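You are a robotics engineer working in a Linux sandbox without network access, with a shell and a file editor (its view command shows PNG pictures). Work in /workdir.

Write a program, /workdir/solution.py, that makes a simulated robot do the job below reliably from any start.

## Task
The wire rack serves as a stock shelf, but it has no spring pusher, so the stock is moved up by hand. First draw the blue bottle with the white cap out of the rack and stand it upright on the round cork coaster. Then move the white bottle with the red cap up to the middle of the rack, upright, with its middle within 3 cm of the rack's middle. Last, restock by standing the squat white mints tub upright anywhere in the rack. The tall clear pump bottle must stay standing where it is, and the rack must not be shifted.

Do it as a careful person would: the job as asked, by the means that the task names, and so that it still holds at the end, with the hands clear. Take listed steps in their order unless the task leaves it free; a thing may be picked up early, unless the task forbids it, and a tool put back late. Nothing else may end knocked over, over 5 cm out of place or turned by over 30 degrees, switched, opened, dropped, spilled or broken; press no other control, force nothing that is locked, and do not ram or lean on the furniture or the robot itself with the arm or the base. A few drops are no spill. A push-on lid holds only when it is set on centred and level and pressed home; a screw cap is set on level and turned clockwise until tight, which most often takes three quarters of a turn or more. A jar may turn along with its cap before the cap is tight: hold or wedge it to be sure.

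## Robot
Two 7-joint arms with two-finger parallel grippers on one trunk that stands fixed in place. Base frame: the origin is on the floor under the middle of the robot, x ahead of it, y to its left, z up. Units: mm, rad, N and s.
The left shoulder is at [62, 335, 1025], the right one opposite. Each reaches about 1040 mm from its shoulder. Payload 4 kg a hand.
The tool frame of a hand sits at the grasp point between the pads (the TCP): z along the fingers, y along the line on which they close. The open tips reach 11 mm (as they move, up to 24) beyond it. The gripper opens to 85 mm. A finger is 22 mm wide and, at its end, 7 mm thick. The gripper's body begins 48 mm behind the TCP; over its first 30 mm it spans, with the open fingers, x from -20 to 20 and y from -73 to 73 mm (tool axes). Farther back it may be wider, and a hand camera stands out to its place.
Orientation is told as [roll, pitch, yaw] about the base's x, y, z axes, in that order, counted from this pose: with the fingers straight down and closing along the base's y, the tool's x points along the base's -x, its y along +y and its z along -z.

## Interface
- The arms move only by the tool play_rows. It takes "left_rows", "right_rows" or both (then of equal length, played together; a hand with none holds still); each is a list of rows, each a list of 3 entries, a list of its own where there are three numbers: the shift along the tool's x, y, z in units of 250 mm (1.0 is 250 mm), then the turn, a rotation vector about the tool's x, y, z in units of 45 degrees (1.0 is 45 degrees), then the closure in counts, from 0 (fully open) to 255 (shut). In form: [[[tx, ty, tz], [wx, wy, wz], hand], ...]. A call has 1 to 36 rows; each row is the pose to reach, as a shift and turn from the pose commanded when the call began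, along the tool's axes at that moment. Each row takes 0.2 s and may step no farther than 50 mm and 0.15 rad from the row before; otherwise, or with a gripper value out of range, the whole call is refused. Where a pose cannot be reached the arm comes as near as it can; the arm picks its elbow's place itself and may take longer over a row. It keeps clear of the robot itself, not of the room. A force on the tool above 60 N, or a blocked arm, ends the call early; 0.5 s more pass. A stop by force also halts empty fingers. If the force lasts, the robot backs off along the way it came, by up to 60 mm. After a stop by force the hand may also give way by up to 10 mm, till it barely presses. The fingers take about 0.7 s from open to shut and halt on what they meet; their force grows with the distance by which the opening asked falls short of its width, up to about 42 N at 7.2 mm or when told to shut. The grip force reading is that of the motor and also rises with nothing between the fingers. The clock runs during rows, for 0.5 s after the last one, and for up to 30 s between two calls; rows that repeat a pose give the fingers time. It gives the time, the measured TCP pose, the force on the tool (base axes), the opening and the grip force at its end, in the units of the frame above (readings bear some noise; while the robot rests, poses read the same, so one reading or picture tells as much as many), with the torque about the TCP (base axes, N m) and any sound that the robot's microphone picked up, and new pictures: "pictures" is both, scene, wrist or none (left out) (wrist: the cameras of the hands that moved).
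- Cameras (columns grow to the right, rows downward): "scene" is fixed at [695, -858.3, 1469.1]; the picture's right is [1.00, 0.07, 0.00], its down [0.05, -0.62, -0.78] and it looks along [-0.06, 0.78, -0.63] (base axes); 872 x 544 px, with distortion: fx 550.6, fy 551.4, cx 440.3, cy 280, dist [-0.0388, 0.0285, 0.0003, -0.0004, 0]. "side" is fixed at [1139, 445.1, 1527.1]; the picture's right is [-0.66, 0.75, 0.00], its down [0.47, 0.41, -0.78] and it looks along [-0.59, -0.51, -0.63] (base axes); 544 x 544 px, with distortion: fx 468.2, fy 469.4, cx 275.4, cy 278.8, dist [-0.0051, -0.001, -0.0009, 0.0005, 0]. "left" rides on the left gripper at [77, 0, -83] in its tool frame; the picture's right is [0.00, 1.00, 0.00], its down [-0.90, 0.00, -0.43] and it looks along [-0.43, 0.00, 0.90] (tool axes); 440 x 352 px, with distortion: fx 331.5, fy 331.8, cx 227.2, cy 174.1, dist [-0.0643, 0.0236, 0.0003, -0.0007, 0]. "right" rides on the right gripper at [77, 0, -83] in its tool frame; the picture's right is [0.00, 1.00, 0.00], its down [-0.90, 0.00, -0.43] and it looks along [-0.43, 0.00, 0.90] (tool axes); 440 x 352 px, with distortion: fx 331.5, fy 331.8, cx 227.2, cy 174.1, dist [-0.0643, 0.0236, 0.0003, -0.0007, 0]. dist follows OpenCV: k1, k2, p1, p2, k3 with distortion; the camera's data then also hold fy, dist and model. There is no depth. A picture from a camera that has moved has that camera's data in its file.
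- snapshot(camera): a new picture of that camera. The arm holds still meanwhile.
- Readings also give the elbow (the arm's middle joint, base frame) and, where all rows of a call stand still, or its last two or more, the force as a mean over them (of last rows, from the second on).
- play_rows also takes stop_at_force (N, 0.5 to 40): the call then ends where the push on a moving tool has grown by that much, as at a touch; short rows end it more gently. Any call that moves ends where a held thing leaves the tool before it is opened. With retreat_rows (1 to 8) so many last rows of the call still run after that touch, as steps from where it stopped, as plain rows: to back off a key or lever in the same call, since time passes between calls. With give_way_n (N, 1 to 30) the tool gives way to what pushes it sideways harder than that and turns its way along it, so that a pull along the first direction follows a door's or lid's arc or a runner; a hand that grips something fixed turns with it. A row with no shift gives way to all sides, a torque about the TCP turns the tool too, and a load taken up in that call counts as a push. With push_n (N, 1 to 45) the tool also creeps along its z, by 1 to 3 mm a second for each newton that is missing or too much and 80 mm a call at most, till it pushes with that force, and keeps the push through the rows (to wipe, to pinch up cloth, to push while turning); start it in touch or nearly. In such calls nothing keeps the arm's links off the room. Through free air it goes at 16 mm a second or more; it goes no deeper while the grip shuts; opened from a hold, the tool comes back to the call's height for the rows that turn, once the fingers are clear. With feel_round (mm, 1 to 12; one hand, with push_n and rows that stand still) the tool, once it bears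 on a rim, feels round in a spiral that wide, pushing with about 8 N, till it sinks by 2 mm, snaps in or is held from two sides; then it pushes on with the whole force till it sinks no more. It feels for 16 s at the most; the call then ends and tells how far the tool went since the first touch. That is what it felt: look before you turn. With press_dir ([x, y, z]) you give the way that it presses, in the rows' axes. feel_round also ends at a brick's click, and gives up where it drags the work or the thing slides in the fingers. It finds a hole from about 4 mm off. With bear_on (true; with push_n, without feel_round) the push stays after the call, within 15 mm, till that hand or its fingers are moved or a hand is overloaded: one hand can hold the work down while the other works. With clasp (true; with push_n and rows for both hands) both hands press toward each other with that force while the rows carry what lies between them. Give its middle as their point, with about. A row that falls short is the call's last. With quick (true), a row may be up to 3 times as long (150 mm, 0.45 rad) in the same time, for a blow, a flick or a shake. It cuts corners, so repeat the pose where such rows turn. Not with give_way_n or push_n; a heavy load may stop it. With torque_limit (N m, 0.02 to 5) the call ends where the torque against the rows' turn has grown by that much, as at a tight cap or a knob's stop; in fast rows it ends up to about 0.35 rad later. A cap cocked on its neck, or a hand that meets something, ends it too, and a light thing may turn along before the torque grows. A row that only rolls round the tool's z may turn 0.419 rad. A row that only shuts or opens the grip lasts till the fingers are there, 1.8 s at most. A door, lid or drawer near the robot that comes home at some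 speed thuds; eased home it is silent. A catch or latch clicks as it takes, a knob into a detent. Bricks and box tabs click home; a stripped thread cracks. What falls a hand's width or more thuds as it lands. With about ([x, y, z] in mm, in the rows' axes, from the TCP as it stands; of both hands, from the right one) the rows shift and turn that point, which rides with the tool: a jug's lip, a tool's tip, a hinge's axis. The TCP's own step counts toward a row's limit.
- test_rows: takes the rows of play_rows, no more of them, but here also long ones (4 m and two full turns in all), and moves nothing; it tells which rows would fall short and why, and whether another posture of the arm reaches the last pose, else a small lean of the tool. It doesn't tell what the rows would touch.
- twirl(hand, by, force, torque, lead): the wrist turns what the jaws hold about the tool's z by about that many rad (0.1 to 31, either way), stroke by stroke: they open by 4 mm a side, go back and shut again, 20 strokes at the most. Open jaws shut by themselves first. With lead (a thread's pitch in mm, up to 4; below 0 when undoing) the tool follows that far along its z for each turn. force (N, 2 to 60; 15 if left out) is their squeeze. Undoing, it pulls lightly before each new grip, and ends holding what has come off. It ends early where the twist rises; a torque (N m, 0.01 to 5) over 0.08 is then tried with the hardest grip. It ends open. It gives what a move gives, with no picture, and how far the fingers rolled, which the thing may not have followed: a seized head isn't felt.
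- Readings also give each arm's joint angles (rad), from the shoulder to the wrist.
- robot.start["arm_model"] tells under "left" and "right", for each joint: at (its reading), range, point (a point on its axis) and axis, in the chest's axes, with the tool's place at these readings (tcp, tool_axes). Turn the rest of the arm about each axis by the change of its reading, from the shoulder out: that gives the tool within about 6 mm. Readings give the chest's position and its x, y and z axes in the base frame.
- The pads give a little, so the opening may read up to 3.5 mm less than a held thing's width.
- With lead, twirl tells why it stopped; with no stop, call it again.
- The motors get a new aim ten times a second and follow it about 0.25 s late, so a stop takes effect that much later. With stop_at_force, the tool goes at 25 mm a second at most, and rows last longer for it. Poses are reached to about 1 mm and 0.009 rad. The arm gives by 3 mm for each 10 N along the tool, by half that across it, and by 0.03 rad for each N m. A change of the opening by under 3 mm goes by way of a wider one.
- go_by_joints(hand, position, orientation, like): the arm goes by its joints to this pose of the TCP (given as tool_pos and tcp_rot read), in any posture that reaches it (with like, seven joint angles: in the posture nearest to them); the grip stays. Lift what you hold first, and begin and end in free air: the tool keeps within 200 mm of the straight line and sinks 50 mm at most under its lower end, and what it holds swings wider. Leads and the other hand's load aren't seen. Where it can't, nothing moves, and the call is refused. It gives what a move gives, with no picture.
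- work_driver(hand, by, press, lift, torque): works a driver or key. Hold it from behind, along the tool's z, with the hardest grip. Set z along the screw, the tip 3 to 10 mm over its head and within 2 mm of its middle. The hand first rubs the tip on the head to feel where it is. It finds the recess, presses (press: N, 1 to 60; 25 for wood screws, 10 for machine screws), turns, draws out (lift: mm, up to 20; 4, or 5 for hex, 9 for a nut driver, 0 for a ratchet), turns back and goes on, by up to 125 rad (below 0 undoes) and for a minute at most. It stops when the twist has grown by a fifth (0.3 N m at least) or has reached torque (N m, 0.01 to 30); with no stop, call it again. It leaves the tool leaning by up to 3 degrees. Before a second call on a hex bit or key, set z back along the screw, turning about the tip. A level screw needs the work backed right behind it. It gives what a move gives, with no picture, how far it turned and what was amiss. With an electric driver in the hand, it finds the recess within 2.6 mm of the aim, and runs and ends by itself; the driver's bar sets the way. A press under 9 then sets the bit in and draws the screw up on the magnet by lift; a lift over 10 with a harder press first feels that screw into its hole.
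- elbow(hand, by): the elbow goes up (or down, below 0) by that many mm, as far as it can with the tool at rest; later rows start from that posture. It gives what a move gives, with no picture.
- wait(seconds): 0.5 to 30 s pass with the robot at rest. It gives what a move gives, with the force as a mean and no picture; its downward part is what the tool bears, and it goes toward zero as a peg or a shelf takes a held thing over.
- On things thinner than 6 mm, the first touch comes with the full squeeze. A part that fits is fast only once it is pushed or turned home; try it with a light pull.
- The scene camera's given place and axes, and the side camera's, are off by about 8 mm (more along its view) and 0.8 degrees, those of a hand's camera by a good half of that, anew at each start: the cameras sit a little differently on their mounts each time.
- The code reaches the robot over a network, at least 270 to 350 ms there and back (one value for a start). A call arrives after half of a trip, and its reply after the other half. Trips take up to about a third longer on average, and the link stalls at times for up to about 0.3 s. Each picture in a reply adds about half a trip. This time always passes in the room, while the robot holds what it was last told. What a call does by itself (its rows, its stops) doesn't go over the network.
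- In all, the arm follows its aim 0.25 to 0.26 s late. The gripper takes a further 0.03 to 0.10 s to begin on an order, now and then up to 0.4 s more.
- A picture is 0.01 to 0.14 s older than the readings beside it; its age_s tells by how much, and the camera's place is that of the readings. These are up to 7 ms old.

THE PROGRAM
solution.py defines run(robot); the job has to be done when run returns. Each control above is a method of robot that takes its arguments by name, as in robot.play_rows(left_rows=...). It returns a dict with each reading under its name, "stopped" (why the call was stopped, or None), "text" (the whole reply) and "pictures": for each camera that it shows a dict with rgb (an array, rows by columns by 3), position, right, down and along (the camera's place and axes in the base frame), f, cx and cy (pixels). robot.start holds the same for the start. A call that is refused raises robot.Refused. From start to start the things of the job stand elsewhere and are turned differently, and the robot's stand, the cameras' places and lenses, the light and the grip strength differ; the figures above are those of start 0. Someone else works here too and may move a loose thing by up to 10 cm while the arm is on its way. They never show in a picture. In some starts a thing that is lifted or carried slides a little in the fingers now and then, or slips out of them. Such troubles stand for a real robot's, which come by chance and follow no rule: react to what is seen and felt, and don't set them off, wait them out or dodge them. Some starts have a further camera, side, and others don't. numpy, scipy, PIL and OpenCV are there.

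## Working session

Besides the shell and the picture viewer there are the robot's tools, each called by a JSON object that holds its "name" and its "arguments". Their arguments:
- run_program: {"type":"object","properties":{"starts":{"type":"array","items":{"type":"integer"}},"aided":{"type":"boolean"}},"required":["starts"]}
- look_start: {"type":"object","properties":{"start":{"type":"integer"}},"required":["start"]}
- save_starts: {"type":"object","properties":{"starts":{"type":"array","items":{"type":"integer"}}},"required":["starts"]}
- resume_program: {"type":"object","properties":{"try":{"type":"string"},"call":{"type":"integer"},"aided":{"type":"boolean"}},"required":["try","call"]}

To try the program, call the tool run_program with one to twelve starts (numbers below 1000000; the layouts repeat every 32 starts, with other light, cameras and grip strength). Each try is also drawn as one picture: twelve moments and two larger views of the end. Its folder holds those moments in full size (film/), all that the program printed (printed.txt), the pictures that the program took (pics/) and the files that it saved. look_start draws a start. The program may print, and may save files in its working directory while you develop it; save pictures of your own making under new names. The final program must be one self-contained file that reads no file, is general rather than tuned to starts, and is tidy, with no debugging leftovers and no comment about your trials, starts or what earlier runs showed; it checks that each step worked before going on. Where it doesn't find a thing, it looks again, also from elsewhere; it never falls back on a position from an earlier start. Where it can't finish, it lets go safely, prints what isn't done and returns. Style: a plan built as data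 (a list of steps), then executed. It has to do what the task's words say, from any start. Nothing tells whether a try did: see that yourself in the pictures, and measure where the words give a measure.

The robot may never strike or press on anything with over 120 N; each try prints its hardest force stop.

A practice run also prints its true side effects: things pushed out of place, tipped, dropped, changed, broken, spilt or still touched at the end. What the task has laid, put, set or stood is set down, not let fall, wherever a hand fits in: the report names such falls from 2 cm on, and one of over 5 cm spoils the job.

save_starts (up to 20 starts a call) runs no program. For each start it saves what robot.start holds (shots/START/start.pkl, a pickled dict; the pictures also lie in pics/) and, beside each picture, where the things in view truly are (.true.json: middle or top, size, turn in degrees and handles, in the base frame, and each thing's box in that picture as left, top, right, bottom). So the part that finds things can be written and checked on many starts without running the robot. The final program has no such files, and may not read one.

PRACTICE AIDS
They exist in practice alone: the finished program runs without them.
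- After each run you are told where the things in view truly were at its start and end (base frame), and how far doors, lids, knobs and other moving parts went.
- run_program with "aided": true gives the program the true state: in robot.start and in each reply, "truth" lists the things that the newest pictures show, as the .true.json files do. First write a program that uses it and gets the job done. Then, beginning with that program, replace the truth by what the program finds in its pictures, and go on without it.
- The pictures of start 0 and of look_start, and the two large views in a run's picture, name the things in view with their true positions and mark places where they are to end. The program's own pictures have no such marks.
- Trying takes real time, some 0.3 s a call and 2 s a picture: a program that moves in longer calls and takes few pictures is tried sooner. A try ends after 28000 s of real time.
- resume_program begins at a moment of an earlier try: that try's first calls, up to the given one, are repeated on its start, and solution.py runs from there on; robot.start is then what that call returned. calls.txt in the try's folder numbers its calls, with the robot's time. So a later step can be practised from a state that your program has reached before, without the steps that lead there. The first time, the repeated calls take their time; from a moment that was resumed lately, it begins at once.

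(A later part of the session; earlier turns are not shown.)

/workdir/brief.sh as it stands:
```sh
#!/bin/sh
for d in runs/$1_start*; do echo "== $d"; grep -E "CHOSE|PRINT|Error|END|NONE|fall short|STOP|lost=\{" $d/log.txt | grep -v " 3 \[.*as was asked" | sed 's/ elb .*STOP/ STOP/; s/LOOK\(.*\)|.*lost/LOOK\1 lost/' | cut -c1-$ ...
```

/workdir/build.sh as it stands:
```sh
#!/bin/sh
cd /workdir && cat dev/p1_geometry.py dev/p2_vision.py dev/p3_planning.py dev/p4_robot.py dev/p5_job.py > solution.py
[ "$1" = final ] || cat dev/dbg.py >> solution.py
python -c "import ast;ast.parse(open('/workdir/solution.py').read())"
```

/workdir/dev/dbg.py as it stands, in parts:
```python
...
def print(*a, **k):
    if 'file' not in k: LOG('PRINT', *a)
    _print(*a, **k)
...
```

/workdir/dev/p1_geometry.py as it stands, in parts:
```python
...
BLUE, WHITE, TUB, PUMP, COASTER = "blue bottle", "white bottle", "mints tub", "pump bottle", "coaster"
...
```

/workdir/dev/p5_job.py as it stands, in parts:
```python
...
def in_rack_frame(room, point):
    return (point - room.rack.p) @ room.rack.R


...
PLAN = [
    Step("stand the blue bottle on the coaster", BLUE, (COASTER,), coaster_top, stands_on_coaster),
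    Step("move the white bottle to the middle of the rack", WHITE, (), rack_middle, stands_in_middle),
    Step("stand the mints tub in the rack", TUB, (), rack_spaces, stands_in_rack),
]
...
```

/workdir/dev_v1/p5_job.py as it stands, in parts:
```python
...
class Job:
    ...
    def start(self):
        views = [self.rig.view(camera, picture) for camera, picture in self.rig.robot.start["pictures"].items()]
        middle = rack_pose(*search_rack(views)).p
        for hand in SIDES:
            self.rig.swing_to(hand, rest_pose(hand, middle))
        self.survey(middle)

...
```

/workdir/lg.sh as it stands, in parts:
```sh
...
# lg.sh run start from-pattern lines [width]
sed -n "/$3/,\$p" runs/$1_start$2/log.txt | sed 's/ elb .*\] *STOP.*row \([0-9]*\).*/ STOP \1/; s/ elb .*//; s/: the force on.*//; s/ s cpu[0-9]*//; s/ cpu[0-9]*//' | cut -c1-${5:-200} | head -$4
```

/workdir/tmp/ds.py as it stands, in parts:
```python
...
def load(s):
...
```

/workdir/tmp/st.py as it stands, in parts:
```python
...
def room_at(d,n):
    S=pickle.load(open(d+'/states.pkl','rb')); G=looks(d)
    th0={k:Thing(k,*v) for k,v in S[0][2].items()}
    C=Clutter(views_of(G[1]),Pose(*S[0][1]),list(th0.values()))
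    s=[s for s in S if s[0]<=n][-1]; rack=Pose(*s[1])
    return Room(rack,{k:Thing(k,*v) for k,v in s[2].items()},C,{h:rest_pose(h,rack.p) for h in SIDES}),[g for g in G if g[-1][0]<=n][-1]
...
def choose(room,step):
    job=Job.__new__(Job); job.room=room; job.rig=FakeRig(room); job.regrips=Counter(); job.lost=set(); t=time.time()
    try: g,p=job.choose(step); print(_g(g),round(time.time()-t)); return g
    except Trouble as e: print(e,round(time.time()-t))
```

{"name": "run_program", "arguments": {"starts": [344,345,349,340,329,323], "aided": true}}

```text
start 344: the program ran to its end; ended at 254 s after 118 calls; force stops 0; side effects: none; picture: runs/020_start344/film.png
truly, at the start (base frame, mm): hand lotion bottle middle [802.0, 103.0, 825.0], turned -90.0 degrees; coaster top [860.0, 460.0, 774.0], turned -11.0 degrees; lens cleaner bottle middle [941.0, 102.0, 825.0], turned -88.0 degrees; wire rack top [872.0, 103.0, 778.0], turned -90.0 degrees; mints tub middle [820.0, -182.0, 794.0], turned -90.0 degrees; hand gel bottle middle [855.0, 196.0, 811.0], turned -85.0 degrees; gel pump middle [745.0, 217.0, 797.0], slid to -0.0 (shut 0.0, open 14.0); hand lotion cap middle [802.0, 103.0, 892.0], turned -90.0 degrees; gel pump collar middle [843.0, 198.0, 809.0], turned -85.0 degrees
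truly, at the end (base frame, mm): hand lotion bottle middle [859.0, 461.0, 831.0], turned -90.0 degrees; coaster top [860.0, 460.0, 774.0], turned -11.0 degrees; lens cleaner bottle middle [870.0, 103.0, 836.0], turned -89.0 degrees; wire rack top [872.0, 103.0, 778.0], turned -90.0 degrees; mints tub middle [870.0, 21.0, 805.0], turned -86.0 degrees; hand gel bottle middle [855.0, 196.0, 811.0], turned -85.0 degrees; hand lotion cap middle [859.0, 461.0, 898.0], turned -90.0 degrees
truly, parts that move: gel pump slides from 0 (shut) to 14 (open) mm: -0 at the start, -0 to -0 on the way, -0 at the end; latch of network plug A turns from 0 (shut) to 4 (open) degrees: -0 at the start, -0 to -0 on the way, -0 at the end

start 345: the program ran to its end; ended at 252 s after 123 calls; force stops 0; side effects: none; picture: runs/020_start345/film.png
truly, at the start (base frame, mm): hand lotion bottle middle [648.0, -15.0, 825.0], turned -90.0 degrees; coaster top [783.0, 295.0, 774.0], turned 130.0 degrees; lens cleaner bottle middle [824.0, -15.0, 825.0], turned -91.0 degrees; wire rack top [698.0, -15.0, 778.0], turned -90.0 degrees; mints tub middle [666.0, -300.0, 794.0], turned -90.0 degrees; hand gel bottle middle [661.0, -95.0, 809.0], turned -89.0 degrees; hand lotion cap middle [648.0, -15.0, 892.0], turned -90.0 degrees; gel pump middle [550.0, -77.0, 795.0], slid to -0.0 (shut 0.0, open 14.0); gel pump collar middle [649.0, -94.0, 807.0], turned -89.0 degrees; mints cap middle [666.0, -300.0, 820.0], turned -90.0 degrees
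truly, at the end (base frame, mm): hand lotion bottle middle [782.0, 296.0, 831.0], turned -88.0 degrees; coaster top [783.0, 295.0, 774.0], turned 130.0 degrees; lens cleaner bottle middle [698.0, -13.0, 836.0], turned -92.0 degrees; wire rack top [698.0, -15.0, 778.0], turned -90.0 degrees; mints tub middle [700.0, 80.0, 804.0], turned -89.0 degrees; hand gel bottle middle [661.0, -95.0, 809.0], turned -89.0 degrees; hand lotion cap middle [782.0, 296.0, 898.0], turned -88.0 degrees
truly, parts that move: gel pump slides from 0 (shut) to 14 (open) mm: -0 at the start, -0 to -0 on the way, -0 at the end

start 349: the program ran to its end; ended at 262 s after 123 calls; force stops 0; side effects: none; picture: runs/020_start349/film.png
truly, at the start (base frame, mm): hand lotion bottle middle [752.0, 223.0, 825.0], turned -90.0 degrees; coaster top [739.0, 712.0, 774.0], turned -164.0 degrees; lens cleaner bottle middle [884.0, 254.0, 827.0], turned -100.0 degrees; wire rack top [822.0, 163.0, 778.0], turned -90.0 degrees; mints tub middle [770.0, -72.0, 794.0], turned -90.0 degrees; hand gel bottle middle [890.0, 56.0, 812.0], turned -118.0 degrees
truly, at the end (base frame, mm): hand lotion bottle middle [740.0, 715.0, 831.0], turned -90.0 degrees; lens cleaner bottle middle [821.0, 162.0, 836.0], turned -109.0 degrees; wire rack top [822.0, 163.0, 778.0], turned -90.0 degrees; mints tub middle [823.0, 244.0, 804.0], turned -91.0 degrees; hand gel bottle middle [890.0, 56.0, 812.0], turned -118.0 degrees
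truly, parts that move: gel pump slides from 0 (shut) to 14 (open) mm: -0 at the start, -0 to -0 on the way, -0 at the end; latch of network plug A turns from 0 (shut) to 4 (open) degrees: -0 at the start, -0 to -0 on the way, -0 at the end

start 340: the program ran to its end; ended at 304 s after 124 calls; force stops 0; side effects: none; picture: runs/020_start340/film.png
truly, at the start (base frame, mm): hand lotion bottle middle [664.0, 20.0, 796.0], turned -24.0 degrees; coaster top [751.0, 373.0, 774.0], turned 125.0 degrees; lens cleaner bottle middle [784.0, 18.0, 827.0], turned -100.0 degrees; wire rack top [722.0, -73.0, 778.0], turned -90.0 degrees; mints tub middle [670.0, -358.0, 794.0], turned -90.0 degrees; hand gel bottle middle [782.0, -145.0, 848.0], turned -90.0 degrees; gel pump middle [782.0, -138.0, 961.0], slid to -0.0 (shut 0.0, open 14.0); gel pump collar middle [782.0, -146.0, 860.0], turned -90.0 degrees; mints cap middle [670.0, -358.0, 820.0], turned -90.0 degrees; wire rack middle [722.0, -73.0, 823.0], turned -91.0 degrees; hand lotion cap middle [671.0, 86.0, 801.0], turned -24.0 degrees
truly, at the end (base frame, mm): hand lotion bottle middle [751.0, 372.0, 831.0], turned -118.0 degrees; coaster top [751.0, 373.0, 774.0], turned 126.0 degrees; lens cleaner bottle middle [722.0, -72.0, 836.0], turned -148.0 degrees; wire rack top [722.0, -73.0, 778.0], turned -90.0 degrees; mints tub middle [723.0, 25.0, 804.0], turned -92.0 degrees; hand gel bottle middle [782.0, -145.0, 848.0], turned -90.0 degrees; hand lotion cap middle [751.0, 372.0, 898.0], turned -118.0 degrees; gel pump middle [782.0, -138.0, 961.0], slid to -0.0 (shut 0.0, open 14.0)
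truly, parts that move: gel pump slides from 0 (shut) to 14 (open) mm: -0 at the start, -0 to -0 on the way, -0 at the end; latch of network plug A turns from 0 (shut) to 4 (open) degrees: -0 at the start, -0 to -0 on the way, -0 at the end

start 329: the program ran to its end; ended at 290 s after 125 calls; force stops 0; side effects: none; picture: runs/020_start329/film.png
truly, at the start (base frame, mm): hand lotion bottle middle [792.0, 82.0, 794.0], turned 19.0 degrees; coaster top [875.0, 446.0, 774.0], turned 10.0 degrees; lens cleaner bottle middle [883.0, 114.0, 805.0], turned -17.0 degrees; wire rack top [872.0, 155.0, 778.0], turned -90.0 degrees; mints tub middle [820.0, -130.0, 794.0], turned -90.0 degrees; hand gel bottle middle [932.0, 76.0, 848.0], turned -93.0 degrees
truly, at the end (base frame, mm): hand lotion bottle middle [876.0, 450.0, 831.0], turned -38.0 degrees; coaster top [875.0, 446.0, 774.0], turned 10.0 degrees; lens cleaner bottle middle [872.0, 154.0, 836.0], turned -52.0 degrees; wire rack top [872.0, 155.0, 778.0], turned -90.0 degrees; mints tub middle [875.0, 237.0, 804.0], turned -84.0 degrees; hand gel bottle middle [932.0, 76.0, 848.0], turned -93.0 degrees; hand lotion cap middle [876.0, 450.0, 898.0], turned -38.0 degrees
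truly, parts that move: gel pump slides from 0 (shut) to 14 (open) mm: -0 at the start, -0 to -0 on the way, -0 at the end; latch of network plug A turns from 0 (shut) to 4 (open) degrees: -0 at the start, -0 to -0 on the way, -0 at the end

start 323: the program ran to its end; ended at 285 s after 119 calls; force stops 0; side effects: none; picture: runs/020_start323/film.png
truly, at the start (base frame, mm): hand lotion bottle middle [694.0, -193.0, 794.0], turned 16.0 degrees; coaster top [716.0, 253.0, 774.0], turned -70.0 degrees; lens cleaner bottle middle [841.0, -112.0, 829.0], turned -89.0 degrees; wire rack top [772.0, -121.0, 778.0], turned -90.0 degrees; mints tub middle [720.0, -386.0, 794.0], turned -90.0 degrees; hand gel bottle middle [827.0, -209.0, 851.0], turned -90.0 degrees; hand lotion cap middle [692.0, -259.0, 789.0], turned 16.0 degrees; mints cap middle [720.0, -386.0, 820.0], turned -90.0 degrees; gel pump middle [828.0, -188.0, 962.0], slid to -0.0 (shut 0.0, open 14.0); gel pump collar middle [827.0, -207.0, 863.0], turned -90.0 degrees
truly, at the end (base frame, mm): hand lotion bottle middle [715.0, 254.0, 831.0], turned 25.0 degrees; coaster top [716.0, 253.0, 774.0], turned -70.0 degrees; lens cleaner bottle middle [772.0, -121.0, 836.0], turned -91.0 degrees; wire rack top [772.0, -121.0, 778.0], turned -90.0 degrees; mints tub middle [774.0, -26.0, 804.0], turned -85.0 degrees; hand gel bottle middle [827.0, -209.0, 851.0], turned -90.0 degrees; hand lotion cap middle [715.0, 254.0, 898.0], turned 25.0 degrees; gel pump middle [828.0, -188.0, 962.0], slid to -0.0 (shut 0.0, open 14.0); gel pump collar middle [827.0, -207.0, 863.0], turned -90.0 degrees
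truly, parts that move: gel pump slides from 0 (shut) to 14 (open) mm: -0 at the start, -0 to -0 on the way, -0 at the end; latch of network plug A turns from 0 (shut) to 4 (open) degrees: -0 at the start, -0 to -0 on the way, -0 at the end
```

```bash
cd /workdir; ./brief.sh 019 150 8 | grep -v "blue\|mints\|END"; ./brief.sh 020 170 12
```

```text
== runs/019_start363
[54 139s cpu60] CHOSE white bottle r c6.0 h148-2 play9.0 lean19^ spin[ 1.1 -6.2] goal[ 766.1 -205.4  778. ] 13.5s
== runs/019_start369
[54 140s cpu89] CHOSE white bottle r c22.1 h144+6 play9.0 lean29^ spin[ -8.6 -14.7] goal[ 816.9 -204.6  778. ] 37.1s
== runs/019_start378
[54 146s cpu66] CHOSE white bottle r c7.2 h147-3 play9.0 lean19^ spin[ -2.2 -38.9] goal[ 766.5 -201.7  778. ] 16.0s
== runs/019_start401
[54 141s cpu94] CHOSE white bottle r c22.1 h145+6 play9.0 lean29^ spin[ -8.  -15.5] goal[ 818.  -193.1  778. ] 41.4s
== runs/019_start416
[54 139s cpu78] CHOSE white bottle r c7.6 h146+2 play9.0 lean22^ spin[ -7.6 -30.5] goal[ 766.9 -155.   778. ] 25.9s
== runs/019_start448
[54 137s cpu97] CHOSE white bottle r c9.5 h148+2 play4.0 lean20^ spin[ -0.6 -23.6] goal[ 766.2 -156.1  778. ] 44.7s
== runs/020_start323
[19 48s cpu29] CHOSE blue bottle r c4.9 h49-10 play9.0 lean66^ spin[-100.1    3.4] goal[715.1 253.  774. ] 12.6s
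[55 156s cpu56] CHOSE white bottle l c2.2 h75-4 play9.0 lean53^ spin[-43.1 -45.4] goal[ 771.8 -121.7  778. ] 9.5s
[85 216s cpu77] CHOSE mints tub r c2.6 h55+1 play9.0 lean19^ spin[47.8 50.6] goal[774.  -25.7 778. ] 10.0s
[119 282s cpu91] END
== runs/020_start329
[19 46s cpu45] CHOSE blue bottle l c12.3 h119-17 play9.0 lean97^ spin[-75.1 -36.1] goal[876.9 448.4 774. ] 29.2s
[55 138s cpu71] CHOSE white bottle l c5.4 h135-12 play9.0 lean76^ spin[-95.2 -51. ] goal[872.6 154.8 778. ] 11.2s
[90 210s cpu95] CHOSE mints tub l c4.4 h57-8 play9.0 lean53^ spin[-8.7 -2.9] goal[874.4 236.7 778. ] 10.6s
[125 288s cpu113] END
== runs/020_start340
[19 46s cpu25] CHOSE blue bottle l c3.6 h76-11 play9.0 lean86^ spin[85.3 45.5] goal[749.5 372.  774. ] 8.6s
[55 146s cpu50] CHOSE white bottle r c2.8 h71-4 play9.0 lean44^ spin[53.4 -1.5] goal[720.9 -72.9 778. ] 10.9s
[90 233s cpu76] CHOSE mints tub r c2.5 h53-4 play9.0 lean14^ spin[54.1 53.7] goal[722.9  23.  778. ] 11.5s
[124 302s cpu92] END
== runs/020_start344
[19 47s cpu24] CHOSE blue bottle l c1.7 h128-0 play9.0 lean41^ spin[2.1 1.8] goal[860.6 459.8 774. ] 6.4s
[54 126s cpu46] CHOSE white bottle l c1.9 h127-1 play9.0 lean47^ spin[-1.6 -1.4] goal[872.5 102.5 778. ] 8.4s
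[84 186s cpu63] CHOSE mints tub r c4.0 h59+0 play9.0 lean34^ spin[19.5 23.5] goal[870.7  20.6 778. ] 6.8s
[118 251s cpu76] END
== runs/020_start345
[19 47s cpu25] CHOSE blue bottle l c1.8 h129-2 play9.0 lean34^ spin[-2.8 -1.9] goal[785.1 297.7 774. ] 8.3s
[54 120s cpu47] CHOSE white bottle r c2.2 h129-1 play9.0 lean37^ spin[49. 49.] goal[698.2 -14.7 778. ] 9.8s
[89 184s cpu69] CHOSE mints tub r c2.5 h54+2 play9.0 lean16^ spin[51.2 51.2] goal[700.5  81.3 778. ] 8.7s
[123 250s cpu84] END
== runs/020_start349
[19 47s cpu23] CHOSE blue bottle l c1.7 h128-0 play9.0 lean41^ spin[2.1 1.8] goal[740.5 713.3 774. ] 6.0s
[54 124s cpu48] CHOSE white bottle l c3.1 h80-4 play9.0 lean44v spin[60.  46.9] goal[822.5 162.6 778. ] 9.0s
[89 190s cpu69] CHOSE mints tub l c3.9 h60-4 play9.0 lean30v spin[-70.7 -70.8] goal[824.  244.6 778. ] 7.8s
[123 259s cpu83] END
```

{"name": "run_program", "arguments": {"starts": [328,343,347,350,330,335], "aided": true}}

```text
start 328: the program ran to its end; ended at 266 s after 119 calls; force stops 0; side effects: none; picture: runs/021_start328/film.png
truly, at the start (base frame, mm): hand lotion bottle middle [759.0, 55.0, 794.0], turned 14.0 degrees; coaster top [735.0, 371.0, 774.0], turned -104.0 degrees; lens cleaner bottle middle [871.0, -16.0, 825.0], turned -97.0 degrees; wire rack top [805.0, -15.0, 778.0], turned -90.0 degrees; mints tub middle [770.0, -330.0, 794.0], turned -90.0 degrees; hand gel bottle middle [877.0, -216.0, 848.0], turned -90.0 degrees
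truly, at the end (base frame, mm): hand lotion bottle middle [735.0, 371.0, 831.0], turned -111.0 degrees; coaster top [735.0, 371.0, 774.0], turned -104.0 degrees; lens cleaner bottle middle [804.0, -13.0, 836.0], turned -98.0 degrees; wire rack top [805.0, -15.0, 778.0], turned -90.0 degrees; mints tub middle [803.0, -97.0, 805.0], turned -69.0 degrees; hand gel bottle middle [877.0, -216.0, 848.0], turned -90.0 degrees; hand lotion cap middle [735.0, 371.0, 898.0], turned -111.0 degrees
truly, parts that move: gel pump slides from 0 (shut) to 14 (open) mm: -0 at the start, -0 to -0 on the way, -0 at the end; latch of network plug A turns from 0 (shut) to 4 (open) degrees: -0 at the start, -0 to -0 on the way, -0 at the end

start 343: the program ran to its end; ended at 279 s after 119 calls; force stops 0; side effects: none; picture: runs/021_start343/film.png
truly, at the start (base frame, mm): hand lotion bottle middle [782.0, 127.0, 796.0], turned 27.0 degrees; coaster top [803.0, 541.0, 774.0], turned -67.0 degrees; lens cleaner bottle middle [892.0, -14.0, 825.0], turned -90.0 degrees; wire rack top [839.0, -9.0, 778.0], turned -90.0 degrees; mints tub middle [770.0, -264.0, 794.0], turned -90.0 degrees; hand gel bottle middle [886.0, -81.0, 848.0], turned -84.0 degrees; mints cap middle [770.0, -264.0, 820.0], turned -90.0 degrees
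truly, at the end (base frame, mm): hand lotion bottle middle [803.0, 540.0, 831.0], turned -101.0 degrees; coaster top [803.0, 541.0, 774.0], turned -67.0 degrees; lens cleaner bottle middle [839.0, -10.0, 836.0], turned -89.0 degrees; wire rack top [839.0, -9.0, 778.0], turned -90.0 degrees; mints tub middle [842.0, 72.0, 804.0], turned -94.0 degrees; hand gel bottle middle [886.0, -81.0, 848.0], turned -84.0 degrees; hand lotion cap middle [803.0, 540.0, 898.0], turned -101.0 degrees
truly, parts that move: gel pump slides from 0 (shut) to 14 (open) mm: -0 at the start, -0 to -0 on the way, -0 at the end

start 347: the program ran to its end; ended at 285 s after 124 calls; force stops 0; side effects: none; picture: runs/021_start347/film.png
truly, at the start (base frame, mm): hand lotion bottle middle [841.0, 88.0, 795.0], turned 172.0 degrees; coaster top [818.0, 557.0, 774.0], turned 27.0 degrees; lens cleaner bottle middle [942.0, 179.0, 825.0], turned -90.0 degrees; wire rack top [877.0, 97.0, 778.0], turned -90.0 degrees; mints tub middle [820.0, -196.0, 794.0], turned -90.0 degrees; hand gel bottle middle [915.0, 1.0, 843.0], turned -73.0 degrees
truly, at the end (base frame, mm): hand lotion bottle middle [817.0, 559.0, 831.0], turned -175.0 degrees; coaster top [818.0, 557.0, 774.0], turned 27.0 degrees; lens cleaner bottle middle [876.0, 107.0, 836.0], turned -88.0 degrees; wire rack top [877.0, 97.0, 778.0], turned -90.0 degrees; mints tub middle [879.0, 180.0, 804.0], turned -74.0 degrees; hand gel bottle middle [915.0, 1.0, 843.0], turned -73.0 degrees; hand lotion cap middle [817.0, 559.0, 898.0], turned -175.0 degrees
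truly, parts that move: gel pump slides from 0 (shut) to 14 (open) mm: -0 at the start, -0 to -0 on the way, -0 at the end; latch of network plug A turns from 0 (shut) to 4 (open) degrees: -0 at the start, -0 to -0 on the way, -0 at the end

start 350: the program ran to its end; ended at 413 s after 205 calls; force stops 0; side effects: none; picture: runs/021_start350/film.png
truly, at the start (base frame, mm): hand lotion bottle middle [666.0, -20.0, 800.0], turned 120.0 degrees; coaster top [707.0, 398.0, 774.0], turned -96.0 degrees; lens cleaner bottle middle [953.0, -100.0, 825.0], turned -90.0 degrees; wire rack top [778.0, -40.0, 778.0], turned -90.0 degrees; mints tub middle [770.0, -350.0, 794.0], turned -90.0 degrees; hand gel bottle middle [955.0, -191.0, 848.0], turned -90.0 degrees; hand lotion cap middle [610.0, -54.0, 788.0], turned 120.0 degrees
truly, at the end (base frame, mm): hand lotion bottle middle [704.0, 397.0, 831.0], turned -154.0 degrees; coaster top [707.0, 398.0, 774.0], turned -96.0 degrees; lens cleaner bottle middle [778.0, -40.0, 836.0], turned -91.0 degrees; wire rack top [778.0, -40.0, 778.0], turned -90.0 degrees; mints tub middle [775.0, -122.0, 805.0], turned -90.0 degrees; hand gel bottle middle [955.0, -191.0, 848.0], turned -90.0 degrees; hand lotion cap middle [704.0, 397.0, 898.0], turned -154.0 degrees
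truly, parts that move: gel pump slides from 0 (shut) to 14 (open) mm: -0 at the start, -0 to -0 on the way, -0 at the end
Trouble: the blue bottle could not be set down

start 330: the program ran to its end; ended at 268 s after 124 calls; force stops 0; side effects: none; picture: runs/021_start330/film.png
truly, at the start (base frame, mm): hand lotion bottle middle [752.0, 74.0, 825.0], turned -90.0 degrees; coaster top [753.0, 425.0, 774.0], turned -107.0 degrees; lens cleaner bottle middle [892.0, 74.0, 825.0], turned -90.0 degrees; wire rack top [822.0, 4.0, 778.0], turned -90.0 degrees; mints tub middle [770.0, -211.0, 794.0], turned -90.0 degrees; hand gel bottle middle [892.0, 2.0, 851.0], turned -89.0 degrees; hand lotion cap middle [752.0, 74.0, 892.0], turned -90.0 degrees; mints cap middle [770.0, -211.0, 820.0], turned -90.0 degrees; coaster middle [753.0, 425.0, 771.0], turned -107.0 degrees; lens cleaner cap middle [892.0, 74.0, 892.0], turned -90.0 degrees
truly, at the end (base frame, mm): hand lotion bottle middle [751.0, 426.0, 831.0], turned -89.0 degrees; coaster top [753.0, 425.0, 774.0], turned -107.0 degrees; lens cleaner bottle middle [817.0, 14.0, 836.0], turned -89.0 degrees; wire rack top [822.0, 4.0, 778.0], turned -90.0 degrees; mints tub middle [819.0, -78.0, 805.0], turned -93.0 degrees; hand gel bottle middle [892.0, 2.0, 851.0], turned -89.0 degrees; hand lotion cap middle [751.0, 426.0, 898.0], turned -89.0 degrees
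truly, parts that move: gel pump slides from 0 (shut) to 14 (open) mm: -0 at the start, -0 to -0 on the way, -0 at the end; latch of network plug A turns from 0 (shut) to 4 (open) degrees: -0 at the start, -0 to -0 on the way, -0 at the end

start 335: the program ran to its end; ended at 266 s after 123 calls; force stops 0; side effects: none; picture: runs/021_start335/film.png
truly, at the start (base frame, mm): hand lotion bottle middle [872.0, -16.0, 825.0], turned -92.0 degrees; coaster top [779.0, 532.0, 774.0], turned -81.0 degrees; lens cleaner bottle middle [971.0, -15.0, 825.0], turned -90.0 degrees; wire rack top [831.0, -15.0, 778.0], turned -90.0 degrees; mints tub middle [849.0, -300.0, 794.0], turned -90.0 degrees; hand gel bottle middle [1007.0, -96.0, 848.0], turned -90.0 degrees
truly, at the end (base frame, mm): hand lotion bottle middle [776.0, 532.0, 831.0], turned -92.0 degrees; coaster top [779.0, 532.0, 774.0], turned -81.0 degrees; lens cleaner bottle middle [830.0, -16.0, 836.0], turned -90.0 degrees; wire rack top [831.0, -15.0, 778.0], turned -90.0 degrees; mints tub middle [829.0, -98.0, 805.0], turned -73.0 degrees; hand gel bottle middle [1007.0, -96.0, 848.0], turned -90.0 degrees; hand lotion cap middle [776.0, 532.0, 898.0], turned -92.0 degrees
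truly, parts that move: gel pump slides from 0 (shut) to 14 (open) mm: -0 at the start, -0 to -0 on the way, -0 at the end
```

```bash
cd /workdir; ./brief.sh 021 170 12
```

```text
== runs/021_start328
[19 45s cpu34] CHOSE blue bottle l c4.1 h66-9 play9.0 lean73^ spin[83.3 46.2] goal[735.3 370.9 774. ] 13.4s
[55 146s cpu60] CHOSE white bottle r c1.7 h126-0 play9.0 lean43^ spin[3.4 2.9] goal[804.8 -14.6 778. ] 8.4s
[85 200s cpu78] CHOSE mints tub r c2.8 h55+2 play9.0 lean20^ spin[32.4 53.9] goal[802.9 -96.6 778. ] 8.4s
[119 264s cpu92] END
== runs/021_start330
[19 48s cpu28] CHOSE blue bottle l c1.7 h128-0 play9.0 lean41^ spin[2.1 1.8] goal[752.6 423.9 774. ] 8.6s
[54 130s cpu54] CHOSE white bottle l c5.6 h131-6 play9.0 lean50^ spin[-52.1 -51.1] goal[818.2  14.4 778. ] 10.2s
[90 198s cpu76] CHOSE mints tub r c3.0 h56+0 play9.0 lean22^ spin[57.3 53.7] goal[820.  -78.6 778. ] 8.5s
[124 265s cpu93] END
== runs/021_start335
[19 46s cpu31] CHOSE blue bottle l c1.7 h125-1 play9.0 lean45^ spin[-3.1 -3.1] goal[779.9 532.9 774. ] 9.9s
[54 130s cpu55] CHOSE white bottle l c2.5 h134-6 play9.0 lean66^ spin[-30.6 -30.8] goal[830.9 -15.2 778. ] 9.7s
[89 201s cpu77] CHOSE mints tub r c3.0 h55+2 play9.0 lean23^ spin[34.2 50. ] goal[828.7 -97.2 778. ] 6.8s
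[123 264s cpu92] END
== runs/021_start343
[19 48s cpu34] CHOSE blue bottle l c4.4 h124-12 play9.0 lean73v spin[87.1 62.7] goal[802.7 540.9 774. ] 10.5s
[54 137s cpu58] CHOSE white bottle l c2.8 h132-8 play9.0 lean70^ spin[-64.1 -64. ] goal[838.9 -10.7 778. ] 8.5s
[84 196s cpu77] CHOSE mints tub r c4.7 h58-8 play9.0 lean53^ spin[ 0.8 -4. ] goal[840.6  71.4 778. ] 8.0s
[119 276s cpu93] END
== runs/021_start347
[19 47s cpu34] CHOSE blue bottle l c5.1 h49-12 play9.0 lean63^ spin[66.8 51.5] goal[817.1 555.9 774. ] 12.6s
[54 140s cpu57] CHOSE white bottle l c2.5 h129-1 play9.0 lean46^ spin[3.  3.2] goal[876.8 106.9 778. ] 8.8s
[89 200s cpu84] CHOSE mints tub l c8.2 h58-11 play9.0 lean53^ spin[-19.2  -5.2] goal[878.5 177.9 778. ] 15.1s
[124 283s cpu104] END
== runs/021_start350
[19 47s cpu29] CHOSE blue bottle l c5.3 h141-9 play9.0 lean33v spin[-148.5  -81.8] goal[704.7 396.8 774. ] 10.9s
[60 143s cpu51] PRINT Trouble: the blue bottle could not be set down
[101 208s cpu75] CHOSE blue bottle l c1.7 h127-2 play9.0 lean34^ spin[1.3 1.3] goal[704.7 396.8 774. ] 7.1s
[136 272s cpu99] CHOSE white bottle r c2.1 h132-2 play9.0 lean50^ spin[-2.5 -2.9] goal[777.  -41.4 778. ] 9.9s
[171 340s cpu123] CHOSE mints tub r c2.6 h55+2 play9.0 lean17^ spin[53.2 53.2] goal[ 775.1 -123.3  778. ] 11.0s
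[205 410s cpu139] END
```

```bash
cd /workdir && sed -n '/CHOSE blue/,$p' runs/021_start350/log.txt | sed 's/ cpu[0-9]*//; s/ whit\[.*//; s/wh0.*| /| /; s/ elb / /' | cut -c1-260 | head -66
```

```text
[19 47s] CHOSE blue bottle l c5.3 h141-9 play9.0 lean33v spin[-148.5  -81.8] goal[704.7 396.8 774. ] 10.9s
[20 76s]    play l 2  [539.9, 419.6, 1190.1] F [-0.2, 0.3, -0.2] op 52.5 [ 103  400 1438] q [-1.   0.2 -0.3  1.7 -1.   1.3  1.8]  
[21 84s]    play l 21  [556.3, -66.8, 847.6] F [-0.1, 0.5, 0.1] op 52.5 [ 24 -77 913] q [-1.5 -1.8 -1.3  1.3 -1.   1.1 -1.1]  
[25 84s] LOOK 2.1s R[777.1 -40.9]-1.3/0.75 bl0.7/2.1 | blue[713   8  42]t100 err[-1.4 -1.3 -0.7]/0
[25 84s]   path L69 c270 top848 min7.9 0.7s ends 36.6 7.9
[26 92s]    elbo l 0  [556.8, -66.3, 847.7] F [0.1, 0.8, -0.1] op 52.5 [  47  -82 1109] q [-1.6 -1.4 -2.1  1.3  0.2  0.8 -1.8]  
[27 93s]    play l 2  [571.0, -73.3, 827.9] F [0.5, -0.3, -0.8] op 52.5 [  66  -85 1084] q [-1.6 -1.4 -2.1  1.2  0.1  0.9 -1.8]  
[28 96s]    play l 6 5 [593.1, -64.2, 793.2] F [-0.1, 0.3, 0.0] op 52.5 [  96  -90 1053] q [-1.7 -1.5 -2.1  1.1  0.1  0.9 -1.8]  
[29 98s]    play l 2  [593.2, -65.0, 793.2] F [-0.3, 0.5, -0.1] op 34.2 [  96  -90 1053] q [-1.7 -1.5 -2.1  1.1  0.1  0.9 -1.8]  
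[29 98s]   place 0.0 [703.5 405.6 915. ]
[29 98s]   path L780 c2296 top989 min-0.7 3.2s ends -0.7 13.5
[30 107s]    play l 25 5 [584.3, -67.5, 891.1] F [-0.2, -0.3, -1.4] op 34.2 [  79  -78 1119] q [-1.6 -1.3 -2.1  1.2  0.2  0.9 -1.7]  
[31 112s]    play l 22  [699.3, 371.5, 963.6] F [-0.4, -0.3, -0.4] op 34.2 [ 455  287 1168] q [-3.1 -1.2 -1.6  0.9 -1.8  2.1 -1. ]  
[35 112s] LOOK 2.2s R[777.  -41.3]-1.3/0.78 BL0.74/3.2 bl0.77/3.3 H3.2 | blue[712 375  52]t7 err[-0.6 -0.2 -1.2]/-0
[35 112s]   place 0.0 [703.5 406.  918.2]
[35 112s]   path L55 c89 top964 min13.5 0.6s ends 43.5 13.5
[36 119s]    play l 5  [699.5, 371.3, 963.6] F [-0.1, -0.1, -0.9] op 34.2 [ 455  287 1168] q [-3.1 -1.2 -1.6  0.9 -1.8  2.  -1. ]  
[40 119s] LOOK 2.3s R[776.9 -41.2]-1.3/0.78 BL0.73/0.3 bl0.77/1.2 H0.3 | blue[712 375  52]t7 err[-0.6 -0.2 -1.4]/0
[40 119s]   place 0.0 [703.7 406.  918.3]
[40 119s]   path L54 c91 top964 min13.5 0.7s ends 42.5 13.5
[41 125s]    play l 5  [699.2, 372.2, 962.6] F [-0.4, 0.0, 0.3] op 34.2 [ 455  287 1168] q [-3.1 -1.2 -1.6  0.9 -1.8  2.  -1. ]  
[45 125s] LOOK 2.2s R[776.9 -41.2]-1.3/0.78 BL0.72/0.6 bl0.76/1.5 H0.6 | blue[711 376  50]t7 err[-0.4 -0.5 -1.6]/-0
[45 125s]   place 0.0 [704.2 406.1 918.6]
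[45 125s]   path L54 c90 top963 min13.5 0.7s ends 41.5 13.5
[46 131s]    play l 5  [698.2, 371.9, 962.4] F [-0.3, 0.0, -0.3] op 34.2 [ 452  287 1164] q [-3.1 -1.2 -1.6  0.9 -1.8  2.  -1. ]  
[50 131s] LOOK 2.1s R[777.  -41.3]-1.3/0.78 BL0.71/0.8 bl0.75/1.5 H0.8 | blue[711 376  50]t7 err[ 0.2 -0.3 -2.3]/0
[50 131s]   place 0.0 [703.7 405.8 919.1]
[50 131s]   path L53 c90 top962 min13.5 0.8s ends 40.5 13.5
[51 137s]    play l 5  [697.9, 372.7, 961.4] F [1.0, -0.1, -0.4] op 34.2 [ 457  287 1164] q [-3.1 -1.2 -1.6  0.9 -1.8  2.1 -1. ]  
[55 137s] LOOK 1.9s R[777.  -41.2]-1.3/0.78 BL0.72/0.4 bl0.75/1.1 H0.4 | blue[710 376  49]t7 err[ 0.2 -0.1 -2.1]/1
[55 137s]   place 0.0 [703.7 406.  918.8]
[55 137s]   path L52 c88 top961 min13.5 0.5s ends 40.0 13.5
[56 143s]    play l 5  [697.4, 373.4, 960.0] F [0.2, 0.5, -0.9] op 34.2 [ 454  288 1167] q [-3.1 -1.2 -1.6  0.9 -1.8  2.1 -1. ]  
[60 143s] LOOK 2.0s R[777.  -41.2]-1.3/0.78 BL0.72/0.2 bl0.74/1.0 H0.2 | blue[709 376  48]t6 err[-0.4 -0.5 -2.3]/0
[60 143s] PRINT Trouble: the blue bottle could not be set down
[64 143s] LOOK 1.3s R[776.9 -41.2]-1.3/0.78 BL0.72/0.0 bl0.74/0.8 H0.0 | blue[709 376  48]t6 err[-0.4 -0.5 -2.3]/0
[64 143s]   place 1.5 [797.3 288.8 912.7]
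[64 143s]   path L159 c199 top970 min13.4 0.6s ends 39.0 13.4
[65 154s]    play l 6  [762.8, 312.4, 960.8] F [-0.5, 1.0, 0.2] op 34.2 [ 449  277 1176] q [-3.  -1.2 -1.7  0.8 -1.8  1.9 -1.3]  
[69 154s] LOOK 1.8s R[777.1 -41.2]-1.3/0.80 BL0.7/0.5 bl0.73/1.4 H0.5 | blue[772 308  48]t3 err[-0.8 -1.  -1.7]/0
[69 154s]   place 0.5 [797.7 288.8 913. ]
[69 154s]   path L56 c88 top960 min13.4 0.6s ends 45.1 13.4
[70 160s]    play l 5  [790.1, 292.5, 935.0] F [1.2, -0.8, 0.3] op 34.2 [ 469  283 1125] q [-3.1 -1.3 -1.5  0.6 -2.1  1.9 -1.5]  
[74 160s] LOOK 1.7s R[777.1 -41.2]-1.2/0.84 BL0.7/0.8 bl0.71/1.6 H0.8 | blue[795 285  23]t1 err[-0.1 -0.9 -1.7]/-0
[74 160s]   place 0.5 [797.4 289.  912.2]
[74 160s]   path L12 c27 top935 min13.4 0.3s ends 22.0 13.4
[75 166s]    play l 2  [791.7, 290.2, 932.8] F [0.1, 0.1, -0.9] op 34.2 [ 468  284 1121] q [-3.1 -1.3 -1.5  0.6 -2.1  1.9 -1.5]  
[79 166s] LOOK 1.7s R[777.1 -41.1]-1.3/0.82 BL0.7/0.6 bl0.71/1.2 H0.6 | blue[796 283  21]t1 err[-0.5 -0.5 -2. ]/-0
[79 166s]   place 0.5 [797.3 288.4 912.3]
[79 166s]   path L9 c21 top933 min13.4 0.0s ends 19.7 13.4
[80 171s]    play l 2  [792.4, 289.5, 931.8] F [0.7, 0.4, -0.2] op 34.2 [ 468  282 1122] q [-3.1 -1.3 -1.5  0.6 -2.1  1.9 -1.5]  
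[81 175s]    play l 15 3 [792.4, 289.4, 911.1] F [0.8, -0.1, 1.1] op 34.2 [ 469  280 1106] q [-3.  -1.4 -1.5  0.7 -2.1  1.9 -1.5]  
[85 175s] LOOK 1.5s R[777.1 -41.2]-1.3/0.84 BL0.7/0.4 bl0.7/1.4 H0.4 | blue[797 282  -1]t1 err[ 0.1 -0.7 -1.9]/-0
[85 175s]   place 0.5 [797.5 288.6 912.4]
[85 175s]   path L19 c483 top926 min-5.3 0.5s ends -5.3 13.4
[86 181s]    play l 5 5 [793.3, 288.6, 926.2] F [-0.3, 0.4, -1.2] op 34.2 [ 465  286 1123] q [-3.1 -1.3 -1.6  0.6 -2.   1.8 -1.5]  
[87 184s]    play l 15 3 [793.5, 288.5, 910.9] F [0.1, -0.3, 0.2] op 34.2 [ 469  282 1114] q [-3.1 -1.3 -1.6  0.6 -2.   1.8 -1.5] STOP stopped in row 14 (left hand): the force on the tool changed by as much as was asked; the commanded pose now lies on the row'
[91 184s] LOOK 1.9s R[777.2 -41.1]-1.3/0.82 BL0.68/0.2 bl0.69/1.4 H0.2 | blue[797 280  -2]t0 err[-0.5 -0.1 -2.2]/0
[92 190s]    play l 2  [793.5, 288.6, 910.9] F [0.5, -0.4, 0.1] op 52.1 [ 468  283 1115] q [-3.1 -1.3 -1.6  0.6 -2.   1.8 -1.5]  
[92 190s]   path L711 c818 top1190 min8.3 1.0s ends 8.3 60.0
[93 193s]    play l 4 5 [787.8, 298.9, 931.8] F [-0.4, 0.1, -0.1] op 52.1 [ 465  281 1127] q [-3.  -1.3 -1.5  0.7 -2.   1.9 -1.5]  
[94 200s]    play l 30  [540.1, 420.5, 1189.8] F [-0.6, 0.1, 0.7] op 52.1 [ 252  294 1399] q [-3.  -0.5 -1.8  1.7 -1.4  1.9  2. ]  
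[95 202s]    play l 2  [539.9, 420.6, 1189.7] F [0.5, -0.5, -0.3] op 85.4 [ 252  294 1399] q [-3.  -0.5 -1.8  1.7 -1.4  1.9  2. ]  
[96 208s]    go_b l 0  [540.0, 419.5, 1190.1] F [-0.3, -0.8, 0.4] op 85.4 [ 106  402 1437] q [-0.9  0.2 -0.2  1.7 -1.1  1.3  1.8]  
[100 208s] LOOK 2.3s R[777.  -41.4]-1.2/0.90 bl0.75/1.4 | blue[797 280  -2]t0 err[-0.5 -0.1 -1.2]/0
[100 208s]   grasps [1.7 1.7 1.9 2.1 2.1 2.1 4.1 4.1 4.2 4.5] 4.7s
```

```bash
cd /workdir && for d in runs/0*_start*; do [ -f $d/log.txt ] || continue; grep -q "FAKE\|FAULTS.*{.\+}" $d/log.txt && continue; grep -h "PRINT" $d/log.txt | sed "s|^|$d |; s/ cpu[0-9]*//" | cut -c6-130; done | tail -30; ls runs | wc -l; python - <<'E'
import pickle
s=pickle.load(open('/workdir/shots/0/start.pkl','rb'))
for j in s['arm_model']['left']['joints'] if 'joints' in s['arm_model']['left'] else [s['arm_model']['left']]: print(j)
E
```

```text
008_start49 [214 584s] PRINT Not done: stand the mints tub in the rack
008_start58 [60 213s] PRINT While trying to move the white bottle to the middle of the rack: stopped in row 10 (right hand): 
008_start58 [65 237s] PRINT While trying to move the white bottle to the middle of the rack: stopped in row 12 (right hand): 
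008_start58 [231 598s] PRINT Not done: move the white bottle to the middle of the rack
008_start58 [231 598s] PRINT Not done: stand the mints tub in the rack
008_start92 [58 196s] PRINT While trying to move the white bottle to the middle of the rack: stopped in row 14 (left hand): t
008_start92 [79 254s] PRINT While trying to move the white bottle to the middle of the rack: stopped in row 9 (left hand): th
010_start81 [49 123s] PRINT While trying to move the white bottle to the middle of the rack: there is no way to take the whit
010_start81 [49 123s] PRINT While trying to move the white bottle to the middle of the rack: there is no way to take the whit
010_start81 [49 123s] PRINT While trying to move the white bottle to the middle of the rack: there is no way to take the whit
010_start81 [49 123s] PRINT While trying to move the white bottle to the middle of the rack: there is no way to take the whit
010_start81 [49 123s] PRINT While trying to move the white bottle to the middle of the rack: there is no way to take the whit
010_start81 [49 123s] PRINT While trying to move the white bottle to the middle of the rack: there is no way to take the whit
010_start81 [49 123s] PRINT While trying to move the white bottle to the middle of the rack: there is no way to take the whit
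010_start81 [49 123s] PRINT Not done: move the white bottle to the middle of the rack
010_start81 [49 123s] PRINT Not done: stand the mints tub in the rack
011_start113 [58 189s] PRINT While trying to move the white bottle to the middle of the rack: stopped in row 14 (right hand):
011_start113 [79 245s] PRINT While trying to move the white bottle to the middle of the rack: stopped in row 14 (right hand):
011_start114 [49 126s] PRINT While trying to move the white bottle to the middle of the rack: there is no room for the white 
011_start114 [49 126s] PRINT While trying to move the white bottle to the middle of the rack: there is no room for the white 
011_start114 [49 126s] PRINT While trying to move the white bottle to the middle of the rack: there is no room for the white 
011_start114 [49 126s] PRINT While trying to move the white bottle to the middle of the rack: there is no room for the white 
011_start114 [49 126s] PRINT While trying to move the white bottle to the middle of the rack: there is no room for the white 
011_start114 [49 126s] PRINT While trying to move the white bottle to the middle of the rack: there is no room for the white 
011_start114 [49 126s] PRINT While trying to move the white bottle to the middle of the rack: there is no room for the white 
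011_start114 [49 126s] PRINT Not done: move the white bottle to the middle of the rack
011_start114 [49 126s] PRINT Not done: stand the mints tub in the rack
011_start124 [58 198s] PRINT While trying to move the white bottle to the middle of the rack: stopped in row 12 (left hand): 
017_start224 [66 227s] PRINT Trouble: the white bottle has slipped out of the fingers
021_start350 [60 143s] PRINT Trouble: the blue bottle could not be set down
107
{'at': [0.39235, 0.3941, -0.2899, 1.20742, 0.10996, 1.55491, 2.47889], 'range': [[-3.05433, 3.05433], [-2.19911, 2.19911], [-3.05433, 3.05433], [0.03491, 2.53073], [-3.05433, 3.05433], [-2.04204, 2.04204], [-3.05433, 3.05433]], 'point': [[60.0, 330.0, -128.4], [62.1, 335.0, 0.0], [139.1, 310.0, 194.3], [209.9, 274.1, 389.2], [370.3, 140.9, 386.6], [453.6, 75.6, 385.0], [453.6, 75.4, 217.5]], 'axis': [[0.0, 0.0, -1.0], [0.3823, 0.924, 0.0], [0.3547, -0.1468, 0.9234], [0.6102, 0.7846, -0.1097], [0.7882, -0.6152, -0.0157], [0.6153, 0.7883, 0.0], [0.0002, -0.0001, -1.0]], 'slides': [False, False, False, False, False, False, False], 'tcp': [453.6, 75.4, 75.5], 'tool_axes': [[-1.0, 0.0001, -0.0002], [0.0001, 1.0, -0.0001], [0.0002, -0.0001, -1.0]]}
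```

```bash
cd /workdir && cat > tmp/c167.py <<'E'
exec(open('/workdir/tmp/st.py').read())
np.set_printoptions(linewidth=200,suppress=True,precision=1)
room,_=room_at('runs/015_start167',117); t=room.things[TUB]
print(in_rack_frame(room,t.foot),t.axis@room.rack.R*100)
choose(room,PLAN[2])
E
time python tmp/c167.py; sed -n 40,60p dev/faults.py; cat faulty.sh; ./brief.sh 016 150 12
```

```text
[ -91.5 -206.9   24.4] [52.6 85.1 -0.8]
r c14.4 h8-10 play9.0 lean101^ spin[56.8 89. ] goal[ 740.  -350.5  793.5]R 34
        def goals(room):
            if not spot: spot.append(room.things[TUB].reversed())
            return [Goal(spot[0], 0)]
        _exec(self, [Step('lay', TUB, (), lambda room: table_goals(room, TUB, room.things[TUB].foot, True), lambda room: room.things[TUB].tilt > 1)])
        spot.append(table_goals(self.room, TUB, self.room.things[TUB].foot)[0].thing.reversed())
        _exec(self, [Step('flip', TUB, (), goals, lambda room: room.things[TUB].tilt > 3)])
        LOG('PRINT FAKE flipped'); self.room = None; self.placed.clear(); self.regrips.clear()
        _exec(self, plan[2:])
    Job.execute = _faulty_exec
if _F.get('wider'):
    _tt = track_things
    def track_things(views, things, *a, **k):
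        if _F.pop('wider', 0): return {}, set(SHAPES)
        return _tt(views, things, *a, **k)
#!/bin/sh
cd /workdir && ./build.sh && cat tmp/F.py dev/faults.py >> solution.py && python -c "import ast;ast.parse(open('/workdir/solution.py').read())"
== runs/016_start193
[37 96s cpu67]    test right hand would fall short: row 28, 29, 30, 31, 32, 33, 34, 35, 36 (row 28: joint 7 at its end (1 is at the shoulder); short b
[38 96s cpu71] CHOSE mints tub r c3.6 h54-9 play9.0 lean76^ spin[ -9.8 -84.8] goal[ 680.  -589.5  793.5] 15.8s
[76 212s cpu114] CHOSE mints tub r c4.4 h8-9 play9.0 lean127v spin[-90.3 116.5] goal[ 680. -560.  829.] 8.9s
[110 294s cpu141] PRINT FAKE flipped
[129 348s cpu193] CHOSE mints tub r c2.5 h54-2 play9.0 lean26^ spin[15.6 15.8] goal[ 774.2 -122.9  778. ] 20.4s
[135 383s cpu207] PRINT Trouble: the mints tub is not where it was
[147 415s cpu246] CHOSE mints tub r c2.5 h54-2 play9.0 lean25^ spin[17.2 17.2] goal[ 774.4 -123.   778. ] 20.3s
[153 453s cpu251] PRINT Trouble: the mints tub is not where it was
[165 472s cpu274] CHOSE mints tub r c2.5 h54-2 play9.0 lean25^ spin[16.5 16.6] goal[ 774.4 -123.   778. ] 14.5s
[171 499s cpu288] PRINT Trouble: the mints tub is not where it was
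[183 527s cpu327] CHOSE mints tub r c2.5 h53-3 play9.0 lean24^ spin[17.6 18. ] goal[ 774.3 -122.9  778. ] 25.4s
[189 565s cpu341] PRINT Trouble: the mints tub is not where it was
== runs/016_start199
[18 48s cpu50] CHOSE blue bottle l c2.0 h129-1 play9.0 lean43^ spin[-22.4 -24.6] goal[832.9 309.7 774. ] 16.4s
[49 140s cpu85] CHOSE white bottle l c1.8 h128-0 play9.0 lean43^ spin[-5.7 -4.9] goal[821.  114.2 778. ] 11.2s
[79 222s cpu134] CHOSE mints tub r c3.6 h56-2 play9.0 lean29^ spin[10.5 22.8] goal[818.8  32.3 778. ] 18.5s
[89 277s cpu146] PRINT FAKE drop at [ 766.6 -184.8  911.9]
[91 280s cpu146] PRINT Trouble: the mints tub has slipped out of the fingers
[94 280s cpu150] LOOK 4.0s R[821.  114.4]-1.4/0.64 bl0.66/2.5 wh0.92/1.5 pu0.78/3.2 co0.43/0.3  lost={'mints tub'}
[100 295s cpu154] LOOK 1.8s R[821.  114.2]-1.4/0.68 bl0.6/2.7 wh0.89/1.1 pu0.78/2.7 co0.42/1.3  lost={'mints tub'}
[118 338s cpu193] CHOSE mints tub r c3.6 h58+1 play9.0 lean28^ spin[28.1 48.9] goal[818.6  32.9 778. ] 22.5s
[147 443s cpu234] END
== runs/016_start205
[37 95s cpu68] CHOSE blue bottle l c1.7 h128-0 play9.0 lean41^ spin[2.1 1.8] goal[840.7 522.7 774. ] 11.6s
[74 204s cpu119] CHOSE white bottle l c1.7 h127-0 play9.0 lean43^ spin[-0.9 -0.6] goal[821.2 187.8 778. ] 19.4s
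[84 257s cpu129] PRINT FAKE drop at [879.3 118.8 915. ]
[111 302s cpu175] CHOSE mints tub l c3.6 h56+3 play9.0 lean30^ spin[-38.6 -54.8] goal[819.   91.8 778. ] 22.0s
[122 363s cpu188] PRINT FAKE drop at [765.3 -42.4 960.5]
[124 366s cpu188] PRINT Trouble: the mints tub has slipped out of the fingers
[128 366s cpu192] LOOK 4.3s R[821.2 188.1]-1.4/0.67 bl0.6/1.6 wh0.85/1.4 pu0.74/2.7 co0.33/1.3  lost={'mints tub'}
[135 382s cpu200] LOOK 5.8s R[821.3 187.9]-1.4/0.68 bl0.67/1.7 wh0.86/0.8 pu0.78/2.8 co0.28/0.7  lost={'mints tub'}
[154 437s cpu237] CHOSE mints tub l c3.9 h57-1 play9.0 lean24v spin[-71.1 -59.3] goal[819.1  92.  778. ] 16.0s
[188 537s cpu268] END
== runs/016_start223
[36 92s cpu61] CHOSE blue bottle l c1.8 h125-1 play9.0 lean45^ spin[-3.1 -3.1] goal[792.2 342.7 774. ] 11.9s
[46 146s cpu67] PRINT FAKE drop at [ 799.8   17.2 1046.1]
[48 150s cpu67] PRINT Trouble: the blue bottle has slipped out of the fingers
[51 150s cpu68] LOOK 1.5s R[ 872.3 -199.6]-1.3/0.74 wh0.84/0.5 pu0.74/3.2 mi0.93/1.5 co0.47/3.4  lost={'blue bottle'}
[57 161s cpu73] LOOK 4.0s R[ 872.5 -199.5]-1.3/0.68 wh0.84/1.3 pu0.76/2.8 mi0.93/1.4 co0.53/7.4  lost={'blue bottle'}
[75 213s cpu113] CHOSE blue bottle l c2.0 h129-2 play9.0 lean38^ spin[9.7 9.7] goal[793.1 343.8 774. ] 19.3s
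[105 312s cpu159] CHOSE white bottle r c1.9 h127-1 play9.0 lean47^ spin[0.1 0.6] goal[ 872.6 -199.7  778. ] 13.9s
[135 399s cpu210] CHOSE mints tub r c5.0 h60+0 play9.0 lean34^ spin[ 47.1 -25.3] goal[ 874.4 -117.6  778. ] 19.3s
[171 504s cpu240] END
real	0m36.767s
user	0m36.386s
sys	0m0.354s
```

```bash
cd /workdir && cat > tmp/F.py <<'E'

FAULTS = {
 480: {('drop', WHITE): 0.75},
 360: {('drop', BLUE): 0.35, 'noside': 1},
 364: {('drop', TUB): 0.85, ('drop', WHITE): 0.5},
 354: {('slide', BLUE): (8, 0.1), ('slide', WHITE): (10, -0.15), ('slide', TUB): (6, 0.15), 'noside': 1},
 358: {('moved', BLUE): (0, 60, 0), ('moved', COASTER): (60, -70, 0), ('moved', TUB): (70, -60, 0)},
 371: {('drop', BLUE): 0.2, ('drop', TUB): 0.5},
}
E
./faulty.sh
```

```text
(no output)
```

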